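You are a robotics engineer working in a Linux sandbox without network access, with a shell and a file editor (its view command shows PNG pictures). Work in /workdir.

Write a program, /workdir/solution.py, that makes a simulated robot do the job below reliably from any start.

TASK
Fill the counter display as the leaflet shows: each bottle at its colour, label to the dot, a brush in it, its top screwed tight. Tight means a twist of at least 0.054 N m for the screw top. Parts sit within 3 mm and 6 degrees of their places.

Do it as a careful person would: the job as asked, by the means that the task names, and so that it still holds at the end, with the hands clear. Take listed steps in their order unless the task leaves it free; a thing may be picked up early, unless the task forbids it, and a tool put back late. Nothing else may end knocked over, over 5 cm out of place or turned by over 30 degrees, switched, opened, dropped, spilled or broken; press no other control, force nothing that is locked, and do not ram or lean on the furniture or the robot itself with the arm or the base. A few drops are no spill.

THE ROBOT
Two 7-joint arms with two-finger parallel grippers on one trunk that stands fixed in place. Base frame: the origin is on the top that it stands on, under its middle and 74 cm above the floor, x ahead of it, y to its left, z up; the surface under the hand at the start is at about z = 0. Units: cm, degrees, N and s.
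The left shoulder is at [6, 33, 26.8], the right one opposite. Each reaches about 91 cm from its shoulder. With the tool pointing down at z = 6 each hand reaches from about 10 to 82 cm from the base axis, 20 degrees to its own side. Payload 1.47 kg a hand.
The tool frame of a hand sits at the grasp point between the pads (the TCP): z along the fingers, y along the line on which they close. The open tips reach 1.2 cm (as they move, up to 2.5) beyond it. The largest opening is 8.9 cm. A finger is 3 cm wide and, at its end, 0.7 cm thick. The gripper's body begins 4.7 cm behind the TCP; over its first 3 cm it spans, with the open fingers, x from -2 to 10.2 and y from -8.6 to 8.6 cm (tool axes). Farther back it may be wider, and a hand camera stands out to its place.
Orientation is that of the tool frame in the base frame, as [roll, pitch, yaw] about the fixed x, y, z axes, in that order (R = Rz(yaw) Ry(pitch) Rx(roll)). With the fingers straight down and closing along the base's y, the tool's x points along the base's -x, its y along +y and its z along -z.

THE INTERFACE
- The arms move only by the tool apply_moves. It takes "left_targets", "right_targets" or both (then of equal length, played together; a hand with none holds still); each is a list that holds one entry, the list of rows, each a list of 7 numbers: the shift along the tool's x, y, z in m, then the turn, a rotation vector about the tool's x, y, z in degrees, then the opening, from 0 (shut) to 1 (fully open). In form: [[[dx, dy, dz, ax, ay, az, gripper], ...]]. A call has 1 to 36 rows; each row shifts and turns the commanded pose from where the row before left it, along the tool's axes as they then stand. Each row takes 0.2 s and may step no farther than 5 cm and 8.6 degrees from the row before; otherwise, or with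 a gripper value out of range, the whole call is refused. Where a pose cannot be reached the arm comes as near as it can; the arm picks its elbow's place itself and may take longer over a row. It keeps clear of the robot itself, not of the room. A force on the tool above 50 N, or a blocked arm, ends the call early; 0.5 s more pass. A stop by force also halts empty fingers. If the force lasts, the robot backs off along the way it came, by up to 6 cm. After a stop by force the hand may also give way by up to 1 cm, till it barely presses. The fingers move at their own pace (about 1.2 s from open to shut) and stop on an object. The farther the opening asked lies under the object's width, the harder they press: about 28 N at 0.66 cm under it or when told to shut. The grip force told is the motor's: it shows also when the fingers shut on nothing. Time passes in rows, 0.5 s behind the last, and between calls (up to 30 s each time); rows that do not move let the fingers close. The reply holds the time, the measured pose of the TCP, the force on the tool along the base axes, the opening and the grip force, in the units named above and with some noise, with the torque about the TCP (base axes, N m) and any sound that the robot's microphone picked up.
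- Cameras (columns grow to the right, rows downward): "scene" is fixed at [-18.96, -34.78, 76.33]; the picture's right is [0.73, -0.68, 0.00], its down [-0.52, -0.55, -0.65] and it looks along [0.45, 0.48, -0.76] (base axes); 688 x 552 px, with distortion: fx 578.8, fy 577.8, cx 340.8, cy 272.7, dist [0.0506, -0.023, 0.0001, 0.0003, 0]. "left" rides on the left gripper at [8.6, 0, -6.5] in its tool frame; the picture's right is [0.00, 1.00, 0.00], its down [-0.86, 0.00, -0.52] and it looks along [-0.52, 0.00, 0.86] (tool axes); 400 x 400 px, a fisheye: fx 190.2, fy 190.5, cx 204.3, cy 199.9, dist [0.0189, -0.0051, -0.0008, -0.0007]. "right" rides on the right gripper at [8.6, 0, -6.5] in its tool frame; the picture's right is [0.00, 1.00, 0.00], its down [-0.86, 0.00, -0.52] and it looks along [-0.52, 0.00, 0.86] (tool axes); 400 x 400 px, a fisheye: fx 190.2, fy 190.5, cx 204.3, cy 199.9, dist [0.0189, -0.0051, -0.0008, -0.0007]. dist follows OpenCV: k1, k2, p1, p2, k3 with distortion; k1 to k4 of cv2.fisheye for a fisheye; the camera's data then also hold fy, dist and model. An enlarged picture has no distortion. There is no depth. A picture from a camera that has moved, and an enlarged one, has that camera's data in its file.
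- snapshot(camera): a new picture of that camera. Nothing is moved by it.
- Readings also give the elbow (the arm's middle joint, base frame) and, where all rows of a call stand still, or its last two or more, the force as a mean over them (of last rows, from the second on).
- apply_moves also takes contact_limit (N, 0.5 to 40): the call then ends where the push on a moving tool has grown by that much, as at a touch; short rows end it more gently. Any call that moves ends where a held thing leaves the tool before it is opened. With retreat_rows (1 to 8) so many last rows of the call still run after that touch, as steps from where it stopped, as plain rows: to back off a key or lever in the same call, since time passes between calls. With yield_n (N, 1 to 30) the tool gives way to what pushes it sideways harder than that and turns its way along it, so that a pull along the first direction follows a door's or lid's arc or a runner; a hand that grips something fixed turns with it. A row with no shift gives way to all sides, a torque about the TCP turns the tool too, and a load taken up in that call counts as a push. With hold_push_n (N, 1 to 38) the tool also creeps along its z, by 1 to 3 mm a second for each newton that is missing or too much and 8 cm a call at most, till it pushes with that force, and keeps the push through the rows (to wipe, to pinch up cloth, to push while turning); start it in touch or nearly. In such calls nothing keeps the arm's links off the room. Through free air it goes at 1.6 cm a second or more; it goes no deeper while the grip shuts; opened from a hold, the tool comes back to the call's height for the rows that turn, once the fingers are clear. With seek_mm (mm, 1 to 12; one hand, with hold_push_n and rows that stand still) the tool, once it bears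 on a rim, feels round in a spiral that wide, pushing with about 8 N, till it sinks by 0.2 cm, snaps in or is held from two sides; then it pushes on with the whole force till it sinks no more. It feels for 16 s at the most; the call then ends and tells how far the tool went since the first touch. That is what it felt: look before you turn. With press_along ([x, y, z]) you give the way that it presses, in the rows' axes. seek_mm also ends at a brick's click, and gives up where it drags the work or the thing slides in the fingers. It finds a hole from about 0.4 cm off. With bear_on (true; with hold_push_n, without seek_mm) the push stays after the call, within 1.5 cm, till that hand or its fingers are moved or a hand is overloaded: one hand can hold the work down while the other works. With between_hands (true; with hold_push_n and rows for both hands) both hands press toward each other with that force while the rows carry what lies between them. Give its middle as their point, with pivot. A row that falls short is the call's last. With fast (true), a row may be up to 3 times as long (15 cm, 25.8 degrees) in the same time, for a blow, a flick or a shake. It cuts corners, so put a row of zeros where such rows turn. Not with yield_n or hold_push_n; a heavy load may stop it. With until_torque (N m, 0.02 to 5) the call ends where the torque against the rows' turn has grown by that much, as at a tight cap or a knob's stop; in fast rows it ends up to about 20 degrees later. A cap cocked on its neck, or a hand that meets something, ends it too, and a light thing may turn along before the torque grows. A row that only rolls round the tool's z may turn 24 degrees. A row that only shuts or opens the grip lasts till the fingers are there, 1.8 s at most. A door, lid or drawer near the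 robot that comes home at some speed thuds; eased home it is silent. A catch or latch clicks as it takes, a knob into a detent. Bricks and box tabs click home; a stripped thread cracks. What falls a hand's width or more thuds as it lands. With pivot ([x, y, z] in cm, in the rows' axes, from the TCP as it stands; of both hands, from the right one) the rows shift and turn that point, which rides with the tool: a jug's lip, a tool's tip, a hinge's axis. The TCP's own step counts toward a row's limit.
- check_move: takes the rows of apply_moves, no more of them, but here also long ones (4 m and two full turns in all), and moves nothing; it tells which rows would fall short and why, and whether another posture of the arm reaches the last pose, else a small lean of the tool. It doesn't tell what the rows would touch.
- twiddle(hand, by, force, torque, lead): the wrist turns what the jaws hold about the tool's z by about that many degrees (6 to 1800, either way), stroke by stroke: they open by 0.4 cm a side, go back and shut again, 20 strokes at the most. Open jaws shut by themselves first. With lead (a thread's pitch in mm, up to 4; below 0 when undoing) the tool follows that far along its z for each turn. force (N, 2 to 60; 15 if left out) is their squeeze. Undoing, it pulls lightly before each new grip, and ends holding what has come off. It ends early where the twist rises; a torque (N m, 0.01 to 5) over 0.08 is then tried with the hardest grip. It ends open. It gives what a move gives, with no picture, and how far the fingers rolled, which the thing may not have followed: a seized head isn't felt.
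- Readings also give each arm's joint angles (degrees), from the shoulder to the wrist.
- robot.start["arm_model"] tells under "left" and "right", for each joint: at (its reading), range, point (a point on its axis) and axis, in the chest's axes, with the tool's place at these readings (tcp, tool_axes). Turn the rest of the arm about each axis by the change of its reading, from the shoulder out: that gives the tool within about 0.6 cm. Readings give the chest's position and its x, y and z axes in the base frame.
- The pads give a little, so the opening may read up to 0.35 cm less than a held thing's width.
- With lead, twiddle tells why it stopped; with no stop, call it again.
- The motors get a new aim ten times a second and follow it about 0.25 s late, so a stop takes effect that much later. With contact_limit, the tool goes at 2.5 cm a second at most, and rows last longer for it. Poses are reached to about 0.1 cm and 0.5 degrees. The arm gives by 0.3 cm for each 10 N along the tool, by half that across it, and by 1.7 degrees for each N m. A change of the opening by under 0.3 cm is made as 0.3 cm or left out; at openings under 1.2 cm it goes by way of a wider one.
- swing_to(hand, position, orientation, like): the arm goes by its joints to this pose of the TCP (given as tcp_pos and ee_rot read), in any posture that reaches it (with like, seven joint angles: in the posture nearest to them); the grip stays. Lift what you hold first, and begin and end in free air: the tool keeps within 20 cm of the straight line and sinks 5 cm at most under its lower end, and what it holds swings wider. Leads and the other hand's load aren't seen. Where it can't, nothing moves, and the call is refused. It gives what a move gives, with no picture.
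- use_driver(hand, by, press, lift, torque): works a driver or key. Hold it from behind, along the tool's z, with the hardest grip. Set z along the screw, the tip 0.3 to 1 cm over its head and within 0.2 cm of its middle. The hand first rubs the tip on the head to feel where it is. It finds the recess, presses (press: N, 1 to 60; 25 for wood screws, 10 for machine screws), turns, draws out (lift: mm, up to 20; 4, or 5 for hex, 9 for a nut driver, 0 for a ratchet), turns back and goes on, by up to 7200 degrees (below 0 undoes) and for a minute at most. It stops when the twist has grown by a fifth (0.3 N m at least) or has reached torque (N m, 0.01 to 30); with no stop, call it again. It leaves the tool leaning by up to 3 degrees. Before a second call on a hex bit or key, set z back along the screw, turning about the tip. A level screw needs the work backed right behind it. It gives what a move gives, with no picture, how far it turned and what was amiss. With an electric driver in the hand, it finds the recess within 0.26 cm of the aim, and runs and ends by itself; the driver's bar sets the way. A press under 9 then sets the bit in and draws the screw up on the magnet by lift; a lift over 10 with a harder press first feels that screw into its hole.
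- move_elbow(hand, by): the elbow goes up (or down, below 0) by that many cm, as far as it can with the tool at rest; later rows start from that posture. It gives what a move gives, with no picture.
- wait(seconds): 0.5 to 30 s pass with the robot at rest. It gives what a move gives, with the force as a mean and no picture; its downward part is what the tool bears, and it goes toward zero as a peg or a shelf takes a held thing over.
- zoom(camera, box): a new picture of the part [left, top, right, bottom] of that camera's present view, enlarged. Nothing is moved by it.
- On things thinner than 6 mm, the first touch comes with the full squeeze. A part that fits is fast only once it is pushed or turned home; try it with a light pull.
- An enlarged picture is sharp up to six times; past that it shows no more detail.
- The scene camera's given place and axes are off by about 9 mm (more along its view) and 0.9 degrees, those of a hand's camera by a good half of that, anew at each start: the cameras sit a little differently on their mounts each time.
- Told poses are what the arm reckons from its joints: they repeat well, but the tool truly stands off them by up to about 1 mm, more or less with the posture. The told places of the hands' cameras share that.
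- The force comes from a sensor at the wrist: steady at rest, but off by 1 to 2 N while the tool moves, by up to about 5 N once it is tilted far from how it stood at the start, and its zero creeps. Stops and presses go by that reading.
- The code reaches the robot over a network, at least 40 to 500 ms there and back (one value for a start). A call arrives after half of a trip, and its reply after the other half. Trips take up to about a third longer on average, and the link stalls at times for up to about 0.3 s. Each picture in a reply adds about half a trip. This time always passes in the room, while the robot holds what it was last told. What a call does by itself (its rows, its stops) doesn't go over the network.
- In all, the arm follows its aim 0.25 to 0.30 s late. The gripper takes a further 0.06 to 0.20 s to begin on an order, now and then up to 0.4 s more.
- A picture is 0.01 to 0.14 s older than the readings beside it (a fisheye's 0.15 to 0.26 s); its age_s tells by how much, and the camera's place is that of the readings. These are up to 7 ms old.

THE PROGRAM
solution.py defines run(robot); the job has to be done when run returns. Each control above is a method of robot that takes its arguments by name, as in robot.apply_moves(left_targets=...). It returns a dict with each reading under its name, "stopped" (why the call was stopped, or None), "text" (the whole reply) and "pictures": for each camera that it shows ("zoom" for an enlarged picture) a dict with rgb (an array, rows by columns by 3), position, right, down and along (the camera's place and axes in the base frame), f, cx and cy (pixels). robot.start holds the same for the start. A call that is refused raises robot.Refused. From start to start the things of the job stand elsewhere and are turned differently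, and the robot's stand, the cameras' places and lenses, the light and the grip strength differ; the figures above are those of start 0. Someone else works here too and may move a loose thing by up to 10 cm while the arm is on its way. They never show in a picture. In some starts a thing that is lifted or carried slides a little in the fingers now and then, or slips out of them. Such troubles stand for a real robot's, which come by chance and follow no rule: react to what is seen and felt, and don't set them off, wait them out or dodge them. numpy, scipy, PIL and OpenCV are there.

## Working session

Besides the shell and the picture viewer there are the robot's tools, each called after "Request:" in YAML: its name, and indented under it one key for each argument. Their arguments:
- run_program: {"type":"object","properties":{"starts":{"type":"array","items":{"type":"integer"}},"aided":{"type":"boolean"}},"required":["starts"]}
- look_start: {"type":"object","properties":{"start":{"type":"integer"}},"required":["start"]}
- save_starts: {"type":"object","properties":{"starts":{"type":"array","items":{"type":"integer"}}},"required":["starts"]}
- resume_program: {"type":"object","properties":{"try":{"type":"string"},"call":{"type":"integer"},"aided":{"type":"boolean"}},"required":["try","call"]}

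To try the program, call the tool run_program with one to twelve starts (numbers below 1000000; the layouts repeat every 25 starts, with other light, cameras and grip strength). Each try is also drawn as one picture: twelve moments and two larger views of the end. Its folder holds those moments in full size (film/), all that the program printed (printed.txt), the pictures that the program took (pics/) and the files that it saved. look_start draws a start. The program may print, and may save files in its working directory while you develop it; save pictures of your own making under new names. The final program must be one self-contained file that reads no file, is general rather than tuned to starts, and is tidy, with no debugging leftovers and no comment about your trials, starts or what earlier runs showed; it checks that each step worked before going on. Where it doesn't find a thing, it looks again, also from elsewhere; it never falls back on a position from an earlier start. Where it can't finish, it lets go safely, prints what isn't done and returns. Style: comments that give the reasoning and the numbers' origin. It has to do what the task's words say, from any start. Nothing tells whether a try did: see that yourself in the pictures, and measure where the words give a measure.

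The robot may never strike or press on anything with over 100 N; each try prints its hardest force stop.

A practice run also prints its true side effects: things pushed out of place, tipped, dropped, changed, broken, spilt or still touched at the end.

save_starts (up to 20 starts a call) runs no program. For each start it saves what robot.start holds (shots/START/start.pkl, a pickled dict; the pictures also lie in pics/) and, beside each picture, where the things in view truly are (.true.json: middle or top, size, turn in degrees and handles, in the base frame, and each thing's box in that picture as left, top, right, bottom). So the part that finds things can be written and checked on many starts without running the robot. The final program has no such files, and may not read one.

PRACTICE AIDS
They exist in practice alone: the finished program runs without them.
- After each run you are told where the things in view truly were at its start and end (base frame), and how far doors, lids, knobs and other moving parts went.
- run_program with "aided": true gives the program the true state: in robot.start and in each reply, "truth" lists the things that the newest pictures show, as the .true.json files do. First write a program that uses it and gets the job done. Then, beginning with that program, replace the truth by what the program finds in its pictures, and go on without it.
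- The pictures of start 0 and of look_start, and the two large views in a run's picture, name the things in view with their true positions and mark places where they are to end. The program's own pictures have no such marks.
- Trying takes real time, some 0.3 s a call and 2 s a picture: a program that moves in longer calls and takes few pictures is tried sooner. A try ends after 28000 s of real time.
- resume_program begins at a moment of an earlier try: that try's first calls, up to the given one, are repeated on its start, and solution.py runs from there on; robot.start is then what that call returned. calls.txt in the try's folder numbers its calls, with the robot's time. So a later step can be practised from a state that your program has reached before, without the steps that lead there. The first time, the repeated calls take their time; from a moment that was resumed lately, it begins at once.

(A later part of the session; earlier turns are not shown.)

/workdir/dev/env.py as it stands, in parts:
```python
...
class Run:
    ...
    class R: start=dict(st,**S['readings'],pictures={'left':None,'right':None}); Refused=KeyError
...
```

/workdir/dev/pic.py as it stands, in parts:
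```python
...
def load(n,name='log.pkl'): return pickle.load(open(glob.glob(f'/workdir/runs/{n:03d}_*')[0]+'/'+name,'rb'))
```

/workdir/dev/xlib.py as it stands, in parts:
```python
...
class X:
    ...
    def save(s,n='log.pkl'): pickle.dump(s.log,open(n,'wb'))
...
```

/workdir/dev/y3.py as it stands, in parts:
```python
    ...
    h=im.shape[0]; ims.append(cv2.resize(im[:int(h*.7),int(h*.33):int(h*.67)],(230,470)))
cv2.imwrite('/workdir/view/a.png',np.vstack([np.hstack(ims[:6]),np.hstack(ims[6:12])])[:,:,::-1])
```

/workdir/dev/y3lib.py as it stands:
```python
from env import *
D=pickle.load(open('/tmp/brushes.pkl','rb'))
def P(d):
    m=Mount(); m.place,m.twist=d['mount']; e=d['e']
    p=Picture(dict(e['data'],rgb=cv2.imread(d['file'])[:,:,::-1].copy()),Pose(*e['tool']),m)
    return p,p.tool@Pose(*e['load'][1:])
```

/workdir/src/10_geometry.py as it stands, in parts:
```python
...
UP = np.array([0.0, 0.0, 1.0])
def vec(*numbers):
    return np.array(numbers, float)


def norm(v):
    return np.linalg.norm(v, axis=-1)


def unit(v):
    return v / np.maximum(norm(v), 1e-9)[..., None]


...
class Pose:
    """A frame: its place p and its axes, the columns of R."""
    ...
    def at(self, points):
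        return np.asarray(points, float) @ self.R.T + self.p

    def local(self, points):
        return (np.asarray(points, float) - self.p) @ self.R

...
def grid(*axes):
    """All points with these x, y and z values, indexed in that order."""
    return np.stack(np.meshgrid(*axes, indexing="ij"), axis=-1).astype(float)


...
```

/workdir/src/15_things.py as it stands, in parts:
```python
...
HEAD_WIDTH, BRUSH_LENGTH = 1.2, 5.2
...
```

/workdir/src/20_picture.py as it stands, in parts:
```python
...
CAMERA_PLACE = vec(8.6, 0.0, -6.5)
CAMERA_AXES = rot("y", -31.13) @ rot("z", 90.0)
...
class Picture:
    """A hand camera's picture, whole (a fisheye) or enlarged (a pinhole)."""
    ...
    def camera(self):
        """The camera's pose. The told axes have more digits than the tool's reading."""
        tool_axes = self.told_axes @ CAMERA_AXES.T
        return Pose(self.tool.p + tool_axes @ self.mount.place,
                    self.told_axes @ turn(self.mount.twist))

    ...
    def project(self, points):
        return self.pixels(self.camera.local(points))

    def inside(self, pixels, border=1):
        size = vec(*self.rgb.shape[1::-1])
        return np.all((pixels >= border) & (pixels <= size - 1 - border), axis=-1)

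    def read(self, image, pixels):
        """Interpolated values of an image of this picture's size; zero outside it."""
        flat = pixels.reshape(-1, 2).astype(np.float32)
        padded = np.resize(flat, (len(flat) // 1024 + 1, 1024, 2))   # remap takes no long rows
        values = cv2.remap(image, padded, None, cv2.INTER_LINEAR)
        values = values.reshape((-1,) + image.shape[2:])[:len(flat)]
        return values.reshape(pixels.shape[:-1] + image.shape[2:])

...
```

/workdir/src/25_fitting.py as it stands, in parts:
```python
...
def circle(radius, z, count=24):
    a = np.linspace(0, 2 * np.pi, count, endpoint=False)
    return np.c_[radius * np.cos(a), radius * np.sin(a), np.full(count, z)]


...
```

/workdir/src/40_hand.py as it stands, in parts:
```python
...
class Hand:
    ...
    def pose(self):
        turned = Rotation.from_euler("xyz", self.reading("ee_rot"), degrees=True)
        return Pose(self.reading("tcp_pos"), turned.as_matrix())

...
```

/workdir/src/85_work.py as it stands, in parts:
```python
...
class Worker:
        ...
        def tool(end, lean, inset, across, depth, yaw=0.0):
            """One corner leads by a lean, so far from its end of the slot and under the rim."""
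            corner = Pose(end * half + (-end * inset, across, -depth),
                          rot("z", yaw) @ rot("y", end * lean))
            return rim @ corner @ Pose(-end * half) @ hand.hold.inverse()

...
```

```bash
cd /workdir; grep -n "feel brush\|feel top\|TROUBLE\|trouble" runs/061_start418/printed.txt | head -60; cat dev/wrap.py | head -120
```

```text
# ---- development wrapper ----
import pickle as _pk, time as _tm, sys as _sys, traceback as _tb
np.set_printoptions(precision=2,suppress=True,linewidth=250)
_S={'log':[],'t':0,'f':None,'truth':None,'link':None}
def dbg(*a):
    if _S['f'] is None: _S['f']=open('trace.txt','w')
    print('%.0f'%_S['t'],*[round(float(x),2) if isinstance(x,(float,np.floating)) else x for x in a],file=_S['f'],flush=True)
_call=Link.call
def _logged(self,control,**a):
    _S['link']=self; q0=control=='swing_to' and self.readings[a['hand']+'_joint angles']
    try: r=_call(self,control,**a)
    except Trouble as e:
        h=a.get('hand'); dbg('REFUSED',control,e,h and np.array(a.get('like',[])),h and self.readings[h+'_joint angles'],h and self.readings[('left' if h=='right' else 'right')+'_joint angles']); raise
    _S['t']=self.readings['time']; _S['n']=_S.get('n',0)+1
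    if control=='swing_to':
        _S.setdefault('swings',[]).append(dict(t=_S['t'],hand=a['hand'],q0=q0,like=a['like'],q1=r[a['hand']+'_joint angles'],oq=r[('left' if a['hand']=='right' else 'right')+'_joint angles'],stopped=r['stopped']))
        if r['stopped'] and 'force' in r['stopped']: dbg('CRASH',_S['swings'][-1],r[a['hand']+'_wrist_force'])
    if r.get('truth') is not None: _S['truth']=r['truth']
    odd=[l for l in r['text'].split('\n') if not l.startswith(('left_','right_','chest','time','left joints','right joints','head pan','stops so far')) and 'changed by as much' not in l]
    odd=[l[:200] for l in odd]
    if odd and control not in('snapshot','zoom'): dbg('  TEXT',control,odd)
    if control in('snapshot','zoom'): _S['data']={k:v for k,v in list(r['pictures'].values())[0].items() if k!='rgb'}
    return r
Link.call=_logged
def _wrap_pic(name):
    f=getattr(Hand,name)
    def g(self,*a):
        p=f(self,*a)
        if p is not None:
            p.n=len(_S['log']); fr=_sys._getframe(1)
            _S['log'].append(dict(tag=fr.f_code.co_name,up=fr.f_back.f_code.co_name,side=self.side,data=_S['data'],tool=(p.tool.p,p.tool.R),truth=_S['truth'],t=_S['t'],args=a,q=self.posture,oq=np.array(self.link.readings[('left' if self.side=='right' else 'right')+'_joint angles']),w=self.opening,load=self.load and (self.load.kind,self.hold.p,self.hold.R),call=_S['n']))
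            _S.setdefault('mounts',{})[self.side]=self.mount
        return p
    setattr(Hand,name,g)
_wrap_pic('snapshot'); _wrap_pic('zoom')
def _finish(main):
    def run(robot):
        t0=_tm.time(); _S['start']={k:v for k,v in robot.start.items() if k!='pictures'}
        try: main(robot)
        except Exception: dbg(_tb.format_exc()); print(_tb.format_exc()[-600:])
        _pk.dump(dict(swings=_S.get('swings'),log=_S['log'],start=_S['start'],mounts={s:(m.place,m.twist) for s,m in _S.get('mounts',{}).items()}),open('log.pkl','wb')); dbg('END real',_tm.time()-t0,'cpu',_tm.process_time())
    return run
if 'run' in globals(): run=_finish(run)
def _state(job):
    def P(p): return p and (p.p,p.R)
    T=job.room.things
    return dict(things=[dict(kind=t.kind,pose=P(t.pose),base=T.index(t.base) if t.base in T else None,home=t.home,marks=t.marks,colour=t.colour) for t in T],
      hands=[dict(side=h.side,load=T.index(h.load) if h.load in T else None,hold=P(h.hold),asked=h.asked,failed=list(h.failed_postures),mount=(h.mount.place,h.mount.twist)) for h in job.room.hands],
      readings={k:v for k,v in job.link.readings.items() if k not in('pictures','truth')},sides=job.room.sides,field=job.room.furniture.field.astype(np.float16),working=job.mover.working and job.mover.working.side,dots=job.eyes.dot_colours)
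def dump(job,name):
    _S['k']=_S.get('k',0)+1
    if _S['k']<12: _pk.dump(_state(job),open('state_%s_%d.pkl'%(name,_S['t']),'wb'))
def truth_of(kind,near):
    N={'bottle':'square bottle','brush':'bottle brush insert','top':'screw top','card':'header card','display':'counter display'}
    T=[t for t in _S['truth'] or [] if t['name']==N[kind]]
    t=min(T,key=lambda t:norm(vec(*t['centre'])-near),default=None)
    return t and (vec(*t['centre'])-near,t['yaw'],t['tilt'])
```

```bash
cd /workdir; ls runs/061_start418 | head -30; grep -n "feel brush\|feel top\|TROUBLE\|TAKE brush\|confirm brush\|gripped brush" runs/061_start418/trace.txt | cut -c1-200 | head -70; cat dev/res.py; cat dev/few.py dev/full.py
```

```text
calls.txt
film
film.png
log.pkl
pics
printed.txt
solution.py
state_seen_216.pkl
state_trouble_922.pkl
trace.txt
126:629 TAKE brush 0 [ 19.78 -24.46   5.5 ] right lean 15.0 [ 32. -44.  -1. 165.   0.  74.   2.]
127:652 confirm brush 0.73 [ 0.2  -0.14 -0.  ] 0.0 0.77
129:658 gripped brush right 1.18 [-0.03  0.02  0.06]
133:674 feel brush 0.0 0.0 -0.05
136:678 TAKE brush 1 [ 15.9  -25.43   5.5 ] right lean 30.0 [ 37. -28.   4. 158.  -0.  81.  -4.]
137:692 confirm brush 0.73 [ 0.21 -0.25 -0.  ] 0.0 0.58
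139:699 gripped brush right 1.18 [-0.   -0.01 -0.  ]
143:709 feel brush 0.0 0.0 4.17
144:713 feel brush -0.25 0.0 4.16
145:718 feel brush 0.25 0.0 3.05
146:722 feel brush 0.0 -0.25 3.13
147:726 feel brush 0.0 0.25 2.95
148:731 feel brush -0.5 0.0 2.81
149:737 feel brush 0.5 0.0 0.12
152:741 TAKE brush 2 [ 20.63 -27.86   5.5 ] right lean 15.0 [ 20. -46.   3. 166.  -0.  75.  -8.]
153:766 confirm brush 0.8 [ 0.22 -0.14 -0.  ] 0.0 0.77
155:773 gripped brush right 1.18 [ 0.04 -0.05  0.  ]
159:785 feel brush 0.0 0.0 -0.04
162:789 TAKE brush 3 [ 16.75 -28.82   5.5 ] right lean 30.0 [ 21. -31.   4. 159.   0.  81.  -5.]
163:800 confirm brush 0.72 [ 0.3  -0.27 -0.  ] 0.0 0.58
165:806 gripped brush right 1.18 [ 0.01  0.01 -0.01]
169:822 feel brush 0.0 0.0 -0.03
172:826 TAKE brush 4 [ 21.48 -31.25   5.5 ] right lean 15.0 [  7. -47.   6. 167.  -0.  75. -18.]
173:846 confirm brush 0.8 [ 0.28 -0.12 -0.  ] 0.0 0.77
175:853 gripped brush right 1.18 [ 0.02  0.03 -0.01]
179:865 feel brush 0.0 0.0 -0.03
182:869 TAKE brush 5 [ 17.6  -32.22   5.5 ] right lean 30.0 [  3. -32. -11. 160.   0.  81.  12.]
183:877 confirm brush 0.79 [ 0.28 -0.34 -0.  ] 0.0 0.58
185:883 gripped brush right 1.18 [-0.02  0.02 -0.04]
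189:896 feel brush 0.0 0.0 -0.02
197:923 TROUBLE a top isn't where it was
220:1047 feel top 0.03 0.06
242:1174 feel top 0.02 0.46
273:1339 feel top 0.05 0.03
304:1520 feel top -0.02 0.02
326:1655 feel top 0.0 0.03
349:1787 feel top 0.01 0.04

def resumed(robot,d,name):
    S=_pk.load(open(f'/workdir/runs/{d}/state_{name}.pkl','rb')); st=_pk.load(open(f'/workdir/runs/{d}/log.pkl','rb'))['start']
    pics={s:robot.snapshot(camera=s)['pictures'][s] for s in ('left','right')}
    class R:
        start=dict(st,**{k:v for k,v in robot.wait(seconds=.5).items() if k!='pictures'},pictures=pics); Refused=robot.Refused
        def __getattr__(s,k): return getattr(robot,k)
    job=Job(R()); room=job.room
    for t in S['things']:
        th=Thing(t['kind'],Pose(*t['pose'])); th.home,th.marks,th.colour=t['home'],t['marks'],t['colour']; th.is_tight=th.home is not None; room.things.append(th)
    for t,th in zip(S['things'],room.things): th.base=None if t['base'] is None else room.things[t['base']]
    for h,H in zip(S['hands'],room.hands):
        H.load=None if h['load'] is None else room.things[h['load']]; H.hold=h['hold'] and Pose(*h['hold']); H.grasp=H.hold and H.hold.inverse(); H.asked=h['asked']; H.failed_postures=h['failed']; H.mount.place,H.mount.twist=h['mount']
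        if H.load: H.width=WIDTHS[H.load.kind]
        if H.side==S['working']: job.mover.working=H
    room.sides=S['sides']; job.eyes.dot_colours=S['dots']; room.furniture.field=S['field'].astype(float)
    return job

def _few(**counts):
    def do(self):
        self.finder.look_round(); dump(self,'seen'); _S['few']=True; _S['job']=self
        for kind,n in counts.items():
            if kind=='top' and _S.get('upright_first'):
                for t in self.room.all('top'): t.troubles=-1*t.pose.is_upright
            STEPS[kind]=n; self.step(kind)
    Job.do=do
def _truth(name,near):
    T=[t for t in _S['truth'] or [] if t['name']==name]
    return min(T,key=lambda t:norm(vec(*t['centre'])-near),default=None)
def report(job):
    D=_truth('counter display',vec(0,0,0))
    if not D: return
    P=upright(vec(*D['centre'])*(1,1,0),D['yaw']); d=job.room.all('display')[0].pose
    if abs(wrap(P.yaw-d.yaw))>90: P=P@upright((0,0,0),180)
    P=P@Pose((0,-3.3,0))
    for name,y in (('square bottle',3.2),('bottle brush insert',3.2),('screw top',3.2),('header card',7.42)):
        out=[]
        for t in _S['truth']:
            c=P.local(t['centre'])
            if t['name']==name and abs(c[0])<16 and -2<c[1]<9: out.append('(%.1f %.1f z%.1f y%d t%d)'%((c[0]%5-2.5) if y<5 else c[0],c[1]-y,c[2],wrap(t['yaw']-D['yaw']),t['tilt']))
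        dbg('REPORT',name,*out)
_wd=Job.withdraw
def wd(self):
    _wd(self); d=self.room.all('display')[0]
    self.eyes.close_up(d.pose.at((0,3,5)),17,lambda v: abs(v[2]-.64)*4+3+3*v@d.pose.R[:,1],self.room.things)
    report(self); _wd(self)
Job.withdraw=wd
```

```bash
cd /workdir/dev; cat > y4.py <<'EOF'
from y3lib import *
BRISTLES=1.05
def find_bristles(picture, pose, hold):
    head = vec(0, 0, BRUSH_LENGTH - 0.5)
    across = hold.R[1]; along = np.cross(across, UP)
    shifts = grid(np.arange(-2.4, 2.41, 0.04), np.arange(-0.8, 0.81, 0.04)).reshape(-1, 2)
    axes = unit(head - (shifts @ vec(along, across) + UP * BRISTLES))
    ends = head - axes * (head[2] - BRISTLES)
    sideways = unit(np.cross(axes, pose.local(picture.camera.p) - ends))
    def colours(heights, offsets):
        points = (ends[:, None, None] + axes[:, None, None] * vec(*heights)[:, None, None]
                  + sideways[:, None, None] * vec(*offsets)[:, None])
        pixels = picture.project(pose.at(points))
        return np.where(picture.inside(pixels)[..., None], picture.read(picture.logs, pixels), np.nan)
    heights = np.arange(0.12, 2.2, 0.25)
    stem, beside = colours(heights, (-0.1, 0, 0.1)), colours(heights, (-0.26, 0.26))
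    bristles = colours((-0.15, -0.3, -0.5), (-0.08, 0, 0.08))
    step = np.minimum(stem[:, :3].min(axis=(1, 2, 3)) - bristles.max(axis=(1, 2, 3)), 0.8)
    flanks = np.minimum(np.abs(beside - stem[:, :, ::2]).max(axis=3), 0.3).mean(axis=(1,2))
    uneven = np.abs(stem - np.median(stem, axis=1, keepdims=True)).max(axis=3).mean(axis=(1, 2))
    grey = np.ptp(stem, axis=3).mean(axis=(1, 2))
    score = np.nan_to_num(step + 2 * flanks - 2 * uneven - grey, nan=-9)
    i = score.argmax()
    near = (score > score[i] - 0.08) & (norm(shifts - shifts[i]) < 0.3)
    return score[i], step[i], flanks[i], uneven[i], grey[i], shifts[near].mean(axis=0)
if __name__=='__main__':
    from multiprocessing import Pool
    def one(k):
        d=D[k]; p,pose=P(d); hold=Pose(*d['e']['load'][1:])
        *s,sh=find_bristles(p,pose,hold); ax=hold.R[:,2]
        lean=round(np.degrees(np.arctan2(ax[0],-ax[2])))
        return (lean,*s,*sh,p.inside(p.project(pose.at((0,0,0.4)))))
    t=time.time()
    with Pool(4) as pool: R=pool.map(one,range(len(D)))
    print((time.time()-t)/len(D)); R=np.array(R,float); np.save('/tmp/br.npy',R)
    for l in np.unique(R[:,0]):
      for ins in (1,0):
        m=(R[:,0]==l)&(R[:,8]==ins)
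        if m.sum(): print(l,ins,m.sum(),'score',np.percentile(R[m,1],(0,5,50,100)),'along',np.percentile(R[m,6],(0,5,50,95,100)),'across',np.percentile(R[m,7],(0,5,50,95,100)))
EOF
nproc; python3 y4.py
```

```text
2
0.03586415652515126
-84.0 0 6 score [-0.21 -0.2  -0.06  0.15] along [-1.26 -1.22 -1.07 -0.87 -0.86] across [-0.68 -0.67 -0.29  0.05  0.05]
-58.0 0 3 score [-9.   -8.09  0.1   0.13] along [-2.39 -2.39 -2.37 -2.29 -2.28] across [-0.68 -0.68 -0.67 -0.65 -0.65]
-45.0 0 2 score [-0.19 -0.18 -0.12 -0.06] along [2.25 2.25 2.25 2.25 2.25] across [-0.06 -0.02  0.34  0.71  0.75]
-30.0 1 11 score [0.97 0.99 1.13 1.25] along [-0.1  -0.1   0.03  0.16  0.19] across [-0.06 -0.06  0.18  0.28  0.3 ]
-30.0 0 8 score [0.9  0.92 1.12 1.25] along [-0.02 -0.02  0.13  0.2   0.22] across [-0.02  0.06  0.25  0.29  0.29]
-15.0 1 108 score [0.8  0.97 1.17 1.29] along [-0.11 -0.07  0.    0.05  0.13] across [-0.14 -0.1   0.06  0.14  0.18]
0.0 1 322 score [0.81 0.92 1.12 1.31] along [-0.25 -0.13 -0.06  0.    0.45] across [-0.14 -0.09  0.05  0.14  0.17]
15.0 1 107 score [0.88 1.06 1.17 1.29] along [-0.21 -0.16 -0.1  -0.05 -0.02] across [-0.21 -0.12  0.02  0.16  0.19]
30.0 1 10 score [0.14 0.24 0.47 0.83] along [-2.16 -2.15 -0.12 -0.08 -0.08] across [-0.12 -0.08  0.07  0.76  0.76]
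45.0 1 1 score [0.73 0.73 0.73 0.73] along [-0.99 -0.99 -0.99 -0.99 -0.99] across [0.59 0.59 0.59 0.59 0.59]
58.0 1 3 score [0.76 0.76 0.76 0.81] along [-2.22 -2.22 -2.19 -2.06 -2.05] across [0.09 0.11 0.28 0.48 0.5 ]
84.0 1 4 score [0.72 0.72 0.93 1.14] along [-0.09 -0.05  0.15  0.22  0.23] across [0.   0.   0.03 0.09 0.1 ]
90.0 1 3 score [1.05 1.05 1.09 1.12] along [0.14 0.15 0.23 0.25 0.25] across [0.04 0.04 0.05 0.06 0.06]
```

```bash
cd /workdir/dev; cat > y6.py <<'EOF'
from y3lib import *
import collections
R=np.load('/tmp/br.npy')
G=collections.defaultdict(list)
for d,r in zip(D,R):
    if -31<r[0]<20: G[d['run'],round(d['mount'][0][1],3)].append((int(r[0]),round(r[7],2),round(r[6],2)))
for k,v in list(G.items()):
    if any(a[0]==-30 for a in v) or k[0].startswith('061'): print(k,' '.join('%d:%+.2f/%+.2f'%a for a in v))
EOF
python3 y6.py
```

```text
('041_start202', np.float64(0.605)) -15:+0.02/+0.13 -30:+0.28/+0.16 -15:-0.08/+0.03 -15:-0.11/+0.04 15:+0.12/-0.10 15:+0.13/-0.12
('042_start218', np.float64(-0.474)) -15:-0.10/-0.02 -30:+0.21/+0.15 -15:+0.11/-0.06 -30:+0.22/+0.14 -15:-0.07/+0.01 -30:+0.23/-0.02
('042_start223', np.float64(0.65)) 15:+0.04/-0.14 0:+0.10/+0.00 -15:-0.10/+0.05 -15:+0.06/-0.07 -30:+0.27/+0.22 -15:-0.06/+0.01
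('044_start152', np.float64(0.309)) -15:+0.10/+0.01 -30:-0.06/+0.03 -15:+0.14/+0.01 15:-0.11/-0.14
('045_start243', np.float64(0.033)) -15:-0.05/-0.11 -30:+0.10/-0.06 -15:+0.10/-0.02 -30:-0.06/-0.10 -15:+0.10/-0.01 -30:+0.06/-0.03
('048_start252', np.float64(0.532)) -15:-0.03/+0.04 -30:-0.02/-0.02 -15:+0.06/-0.06 -15:+0.12/-0.00 15:-0.11/-0.02 15:-0.06/-0.12
('054_start327', np.float64(-0.137)) -15:+0.12/-0.03 -30:+0.29/-0.01 -15:+0.03/-0.06 -15:+0.07/-0.02 15:+0.12/-0.13 15:+0.06/-0.09
('057_start343', np.float64(0.179)) -15:+0.00/-0.06 -30:+0.26/+0.13 -15:+0.14/-0.05 -30:+0.22/+0.08 -15:-0.06/-0.07 -30:+0.20/-0.07
('057_start348', np.float64(0.261)) 15:-0.06/-0.13 0:+0.08/-0.01 -15:+0.10/+0.02 -15:+0.00/-0.02 -30:+0.18/+0.19 -15:+0.06/+0.04
('061_start412', np.float64(-0.05)) 15:+0.14/-0.21 0:+0.12/-0.00 15:-0.04/-0.11 0:+0.09/-0.04 15:+0.07/-0.10 15:-0.11/-0.10
('061_start413', np.float64(-0.361)) 0:+0.10/-0.01 0:+0.14/-0.05 0:+0.09/+0.00 0:+0.02/-0.09 0:+0.10/-0.09 0:+0.13/-0.08
('061_start414', np.float64(-0.202)) 0:-0.04/-0.01 0:+0.01/-0.03 0:+0.13/-0.08 0:+0.10/-0.07 0:+0.01/-0.00 0:+0.05/-0.11
('061_start415', np.float64(0.191)) -15:-0.06/+0.01 0:-0.09/-0.05 0:+0.01/-0.01 15:+0.12/-0.14 15:+0.02/-0.13 15:-0.07/-0.06
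('061_start416', np.float64(0.019)) 15:+0.01/-0.06 15:-0.12/-0.09 0:-0.05/-0.03 15:+0.00/-0.19
('061_start417', np.float64(0.161)) 0:+0.07/-0.03 15:+0.14/-0.16 0:+0.00/-0.07 15:-0.06/-0.14 15:+0.08/-0.09
('061_start417', np.float64(0.114)) 0:+0.08/-0.06
('061_start418', np.float64(-0.146)) -15:+0.11/+0.06 -30:+0.30/+0.12 -15:+0.15/-0.06 -30:+0.18/+0.04 -15:+0.01/+0.02 -30:+0.22/-0.09
('061_start419', np.float64(0.059)) 0:+0.10/-0.01 0:+0.11/-0.08 0:+0.10/-0.05 0:+0.11/-0.04 0:+0.09/-0.08 0:+0.06/-0.03
('061_start420', np.float64(-0.258)) 0:+0.05/-0.08 0:+0.06/-0.07 0:-0.10/-0.06 0:+0.06/-0.15 0:+0.13/-0.02 0:-0.10/-0.02
('061_start421', np.float64(-0.198)) 15:-0.12/-0.12
('061_start421', np.float64(0.195)) 0:+0.04/-0.03 0:+0.10/-0.05 0:+0.05/-0.03 0:+0.12/-0.13 15:+0.00/-0.13
('061_start423', np.float64(-0.148)) 15:+0.14/-0.06 0:+0.13/-0.08 -15:+0.14/-0.07 -15:+0.12/-0.03 -30:+0.28/+0.12 -15:-0.06/-0.03
```

```bash
cd /workdir/dev; cat > y5.py <<'EOF'
from y3lib import *
import collections
G=collections.defaultdict(list)
for d in D:
    hold=Pose(*d['e']['load'][1:]); ax=hold.R[:,2]
    G[round(np.degrees(np.arctan2(ax[0],-ax[2])))].append(d)
ims=[]
for l in sorted(G):
    d=G[l][0]; p,pose=P(d); s=unit(pose.local(p.camera.p)-(0,0,1)); 
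    w=Picture(dict(d['e']['data']),p.tool,p.mount) if 0 else None
    tip=p.tool.local(pose.at((0,0,1))); v=Pose(CAMERA_PLACE,CAMERA_AXES).local(tip)
    print(l,'theta',np.degrees(np.arccos(s[2])).round(),'tip in tool',tip,'angle in pic',np.degrees(np.arctan2(v[1],v[2])).round())
for l in (58,58,84,84,90,-45,-58,-84):
        d=G[l].pop()
        p,pose=P(d)
        im=p.rgb[:,:,::-1].copy()
        for z in (0,1.0,4.2):
            u=p.project(pose.at((0,0,z))); cv2.circle(im,tuple(np.int32(u)),4,(0,0,255),-1)
        cv2.putText(im,f"{l} {d['run']}",(5,25),0,0.8,(0,255,255),2)
        ims.append(cv2.resize(im,(330,330)))
cv2.imwrite('/workdir/view/a.png',np.vstack([np.hstack(ims[:4]),np.hstack(ims[4:])]))
EOF
python3 y5.py 0
```

```text
-84 theta 112.0 tip in tool [3.52 0.   2.65] angle in pic -2.0
-58 theta 90.0 tip in tool [2.   0.   4.16] angle in pic 1.0
-45 theta 78.0 tip in tool [ 1.43 -0.    4.8 ] angle in pic 1.0
-30 theta 56.0 tip in tool [ 2.83 -0.    5.68] angle in pic -6.0
-15 theta 44.0 tip in tool [1.82 0.   5.99] angle in pic -3.0
0 theta 35.0 tip in tool [ 0.01 -0.    5.87] angle in pic 4.0
15 theta 26.0 tip in tool [-1.92  0.    5.94] angle in pic 9.0
30 theta 13.0 tip in tool [-2.8  -0.    5.67] angle in pic 12.0
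45 theta 2.0 tip in tool [-1.43 -0.    4.75] angle in pic 11.0
58 theta 13.0 tip in tool [-2.02  0.    4.18] angle in pic 14.0
84 theta 34.0 tip in tool [-2.27  0.    2.46] angle in pic 19.0
90 theta 32.0 tip in tool [-4.95  0.    2.11] angle in pic 26.0
```

View /workdir/view/a.png

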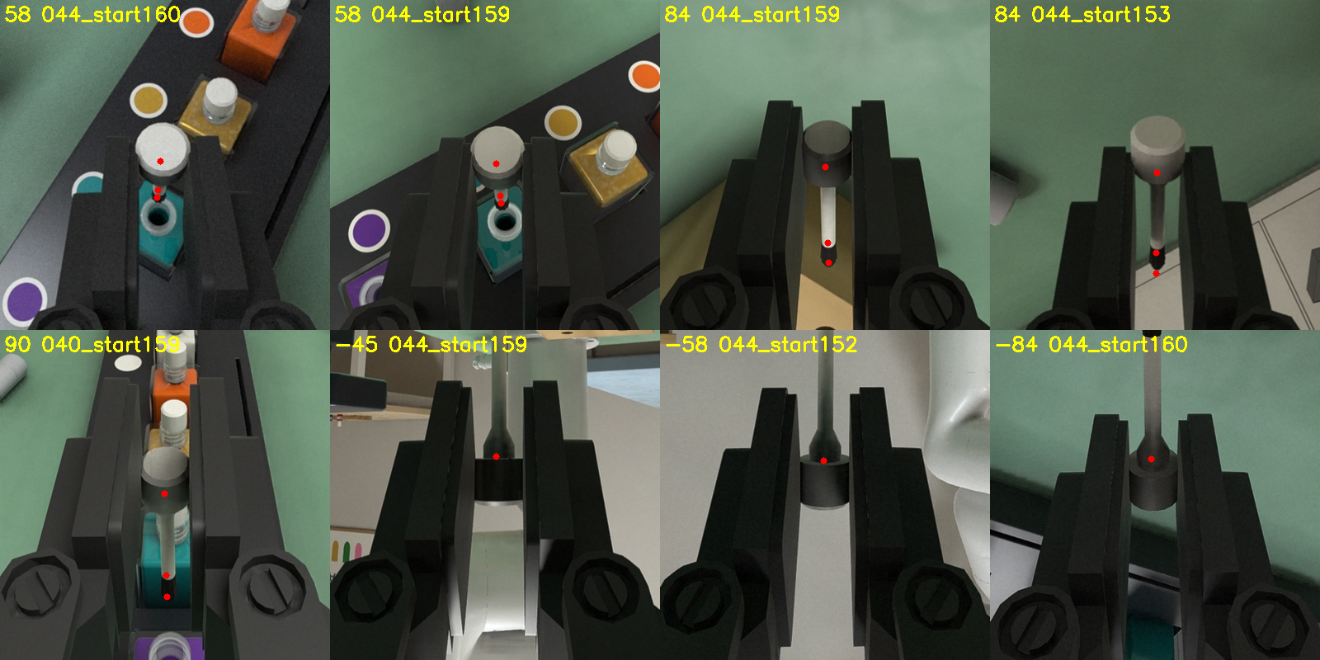

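```bash
cd /workdir/dev; cat ../src/10_geometry.py | sed -n 1,110p; cat ed.py
```

```text
# ======================================================================================
# Geometry
# ======================================================================================

UP = np.array([0.0, 0.0, 1.0])


def vec(*numbers):
    return np.array(numbers, float)


def norm(v):
    return np.linalg.norm(v, axis=-1)


def unit(v):
    return v / np.maximum(norm(v), 1e-9)[..., None]


def wrap(degrees):
    return (degrees + 180.0) % 360.0 - 180.0


def heading(v):
    return float(np.degrees(np.arctan2(v[1], v[0])))


def level(yaw):
    """The level unit vector with this heading."""
    return vec(np.cos(np.radians(yaw)), np.sin(np.radians(yaw)), 0.0)


def rot(axis, degrees):
    """The turn about the x, y or z axis; an array of angles gives an array of matrices."""
    a = np.radians(degrees)
    k = "xyz".index(axis)
    i, j = (k + 1) % 3, (k + 2) % 3
    R = np.zeros(np.shape(a) + (3, 3))
    R[..., k, k] = 1.0
    R[..., i, i] = R[..., j, j] = np.cos(a)
    R[..., j, i] = np.sin(a)
    R[..., i, j] = -np.sin(a)
    return R


def turn(rotvec):
    return Rotation.from_rotvec(rotvec, degrees=True).as_matrix()


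def rotvec(R):
    return Rotation.from_matrix(R).as_rotvec(degrees=True)


def tool_down(yaw, tilt=0.0, roll=0.0):
    """Fingers down, the camera's side toward the heading yaw.

    A positive tilt leans the tool about its closing line so that the camera rises.
    """
    return rot("z", yaw) @ np.diag([1.0, -1.0, -1.0]) @ rot("y", tilt) @ rot("x", roll)


class Pose:
    """A frame: its place p and its axes, the columns of R."""

    def __init__(self, p=(0, 0, 0), R=None):
        self.p = np.array(p, float)
        self.R = np.eye(3) if R is None else np.array(R, float)

    def __matmul__(self, other):
        return Pose(self.at(other.p), self.R @ other.R)

    def inverse(self):
        return Pose(-self.p @ self.R, self.R.T)

    def at(self, points):
        return np.asarray(points, float) @ self.R.T + self.p

    def local(self, points):
        return (np.asarray(points, float) - self.p) @ self.R

    def shifted(self, by):
        return Pose(self.p + by, self.R)

    def raised(self, by):
        return self.shifted(UP * by)

    def toward(self, other, share):
        return Pose(self.p + share * (other.p - self.p),
                    self.R @ turn(share * rotvec(self.R.T @ other.R)))

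    def gap(self, other):
        """The distance and the angle to another pose."""
        return float(norm(other.p - self.p)), float(norm(rotvec(self.R.T @ other.R)))

    @property
    def yaw(self):
        return heading(self.R[:, 0])

    @property
    def is_upright(self):
        return self.R[2, 2] > 0.9

    @property
    def is_inverted(self):
        return self.R[2, 2] < -0.9


def upright(p, yaw=0.0):
    return Pose(p, rot("z", yaw))

def sub(f,a,b):
    f='/workdir/src/'+f; s=open(f).read(); assert s.count(a)==1,(f,a,s.count(a)); open(f,'w').write(s.replace(a,b))
def cut(f,a,b,new):
    """replace from the start of a up to (not including) b"""
    f='/workdir/src/'+f; s=open(f).read(); assert s.count(a)==1,(f,a,s.count(a)); i=s.index(a); j=s.index(b,i+1) if b else len(s); open(f,'w').write(s[:i]+new+s[j:])
```

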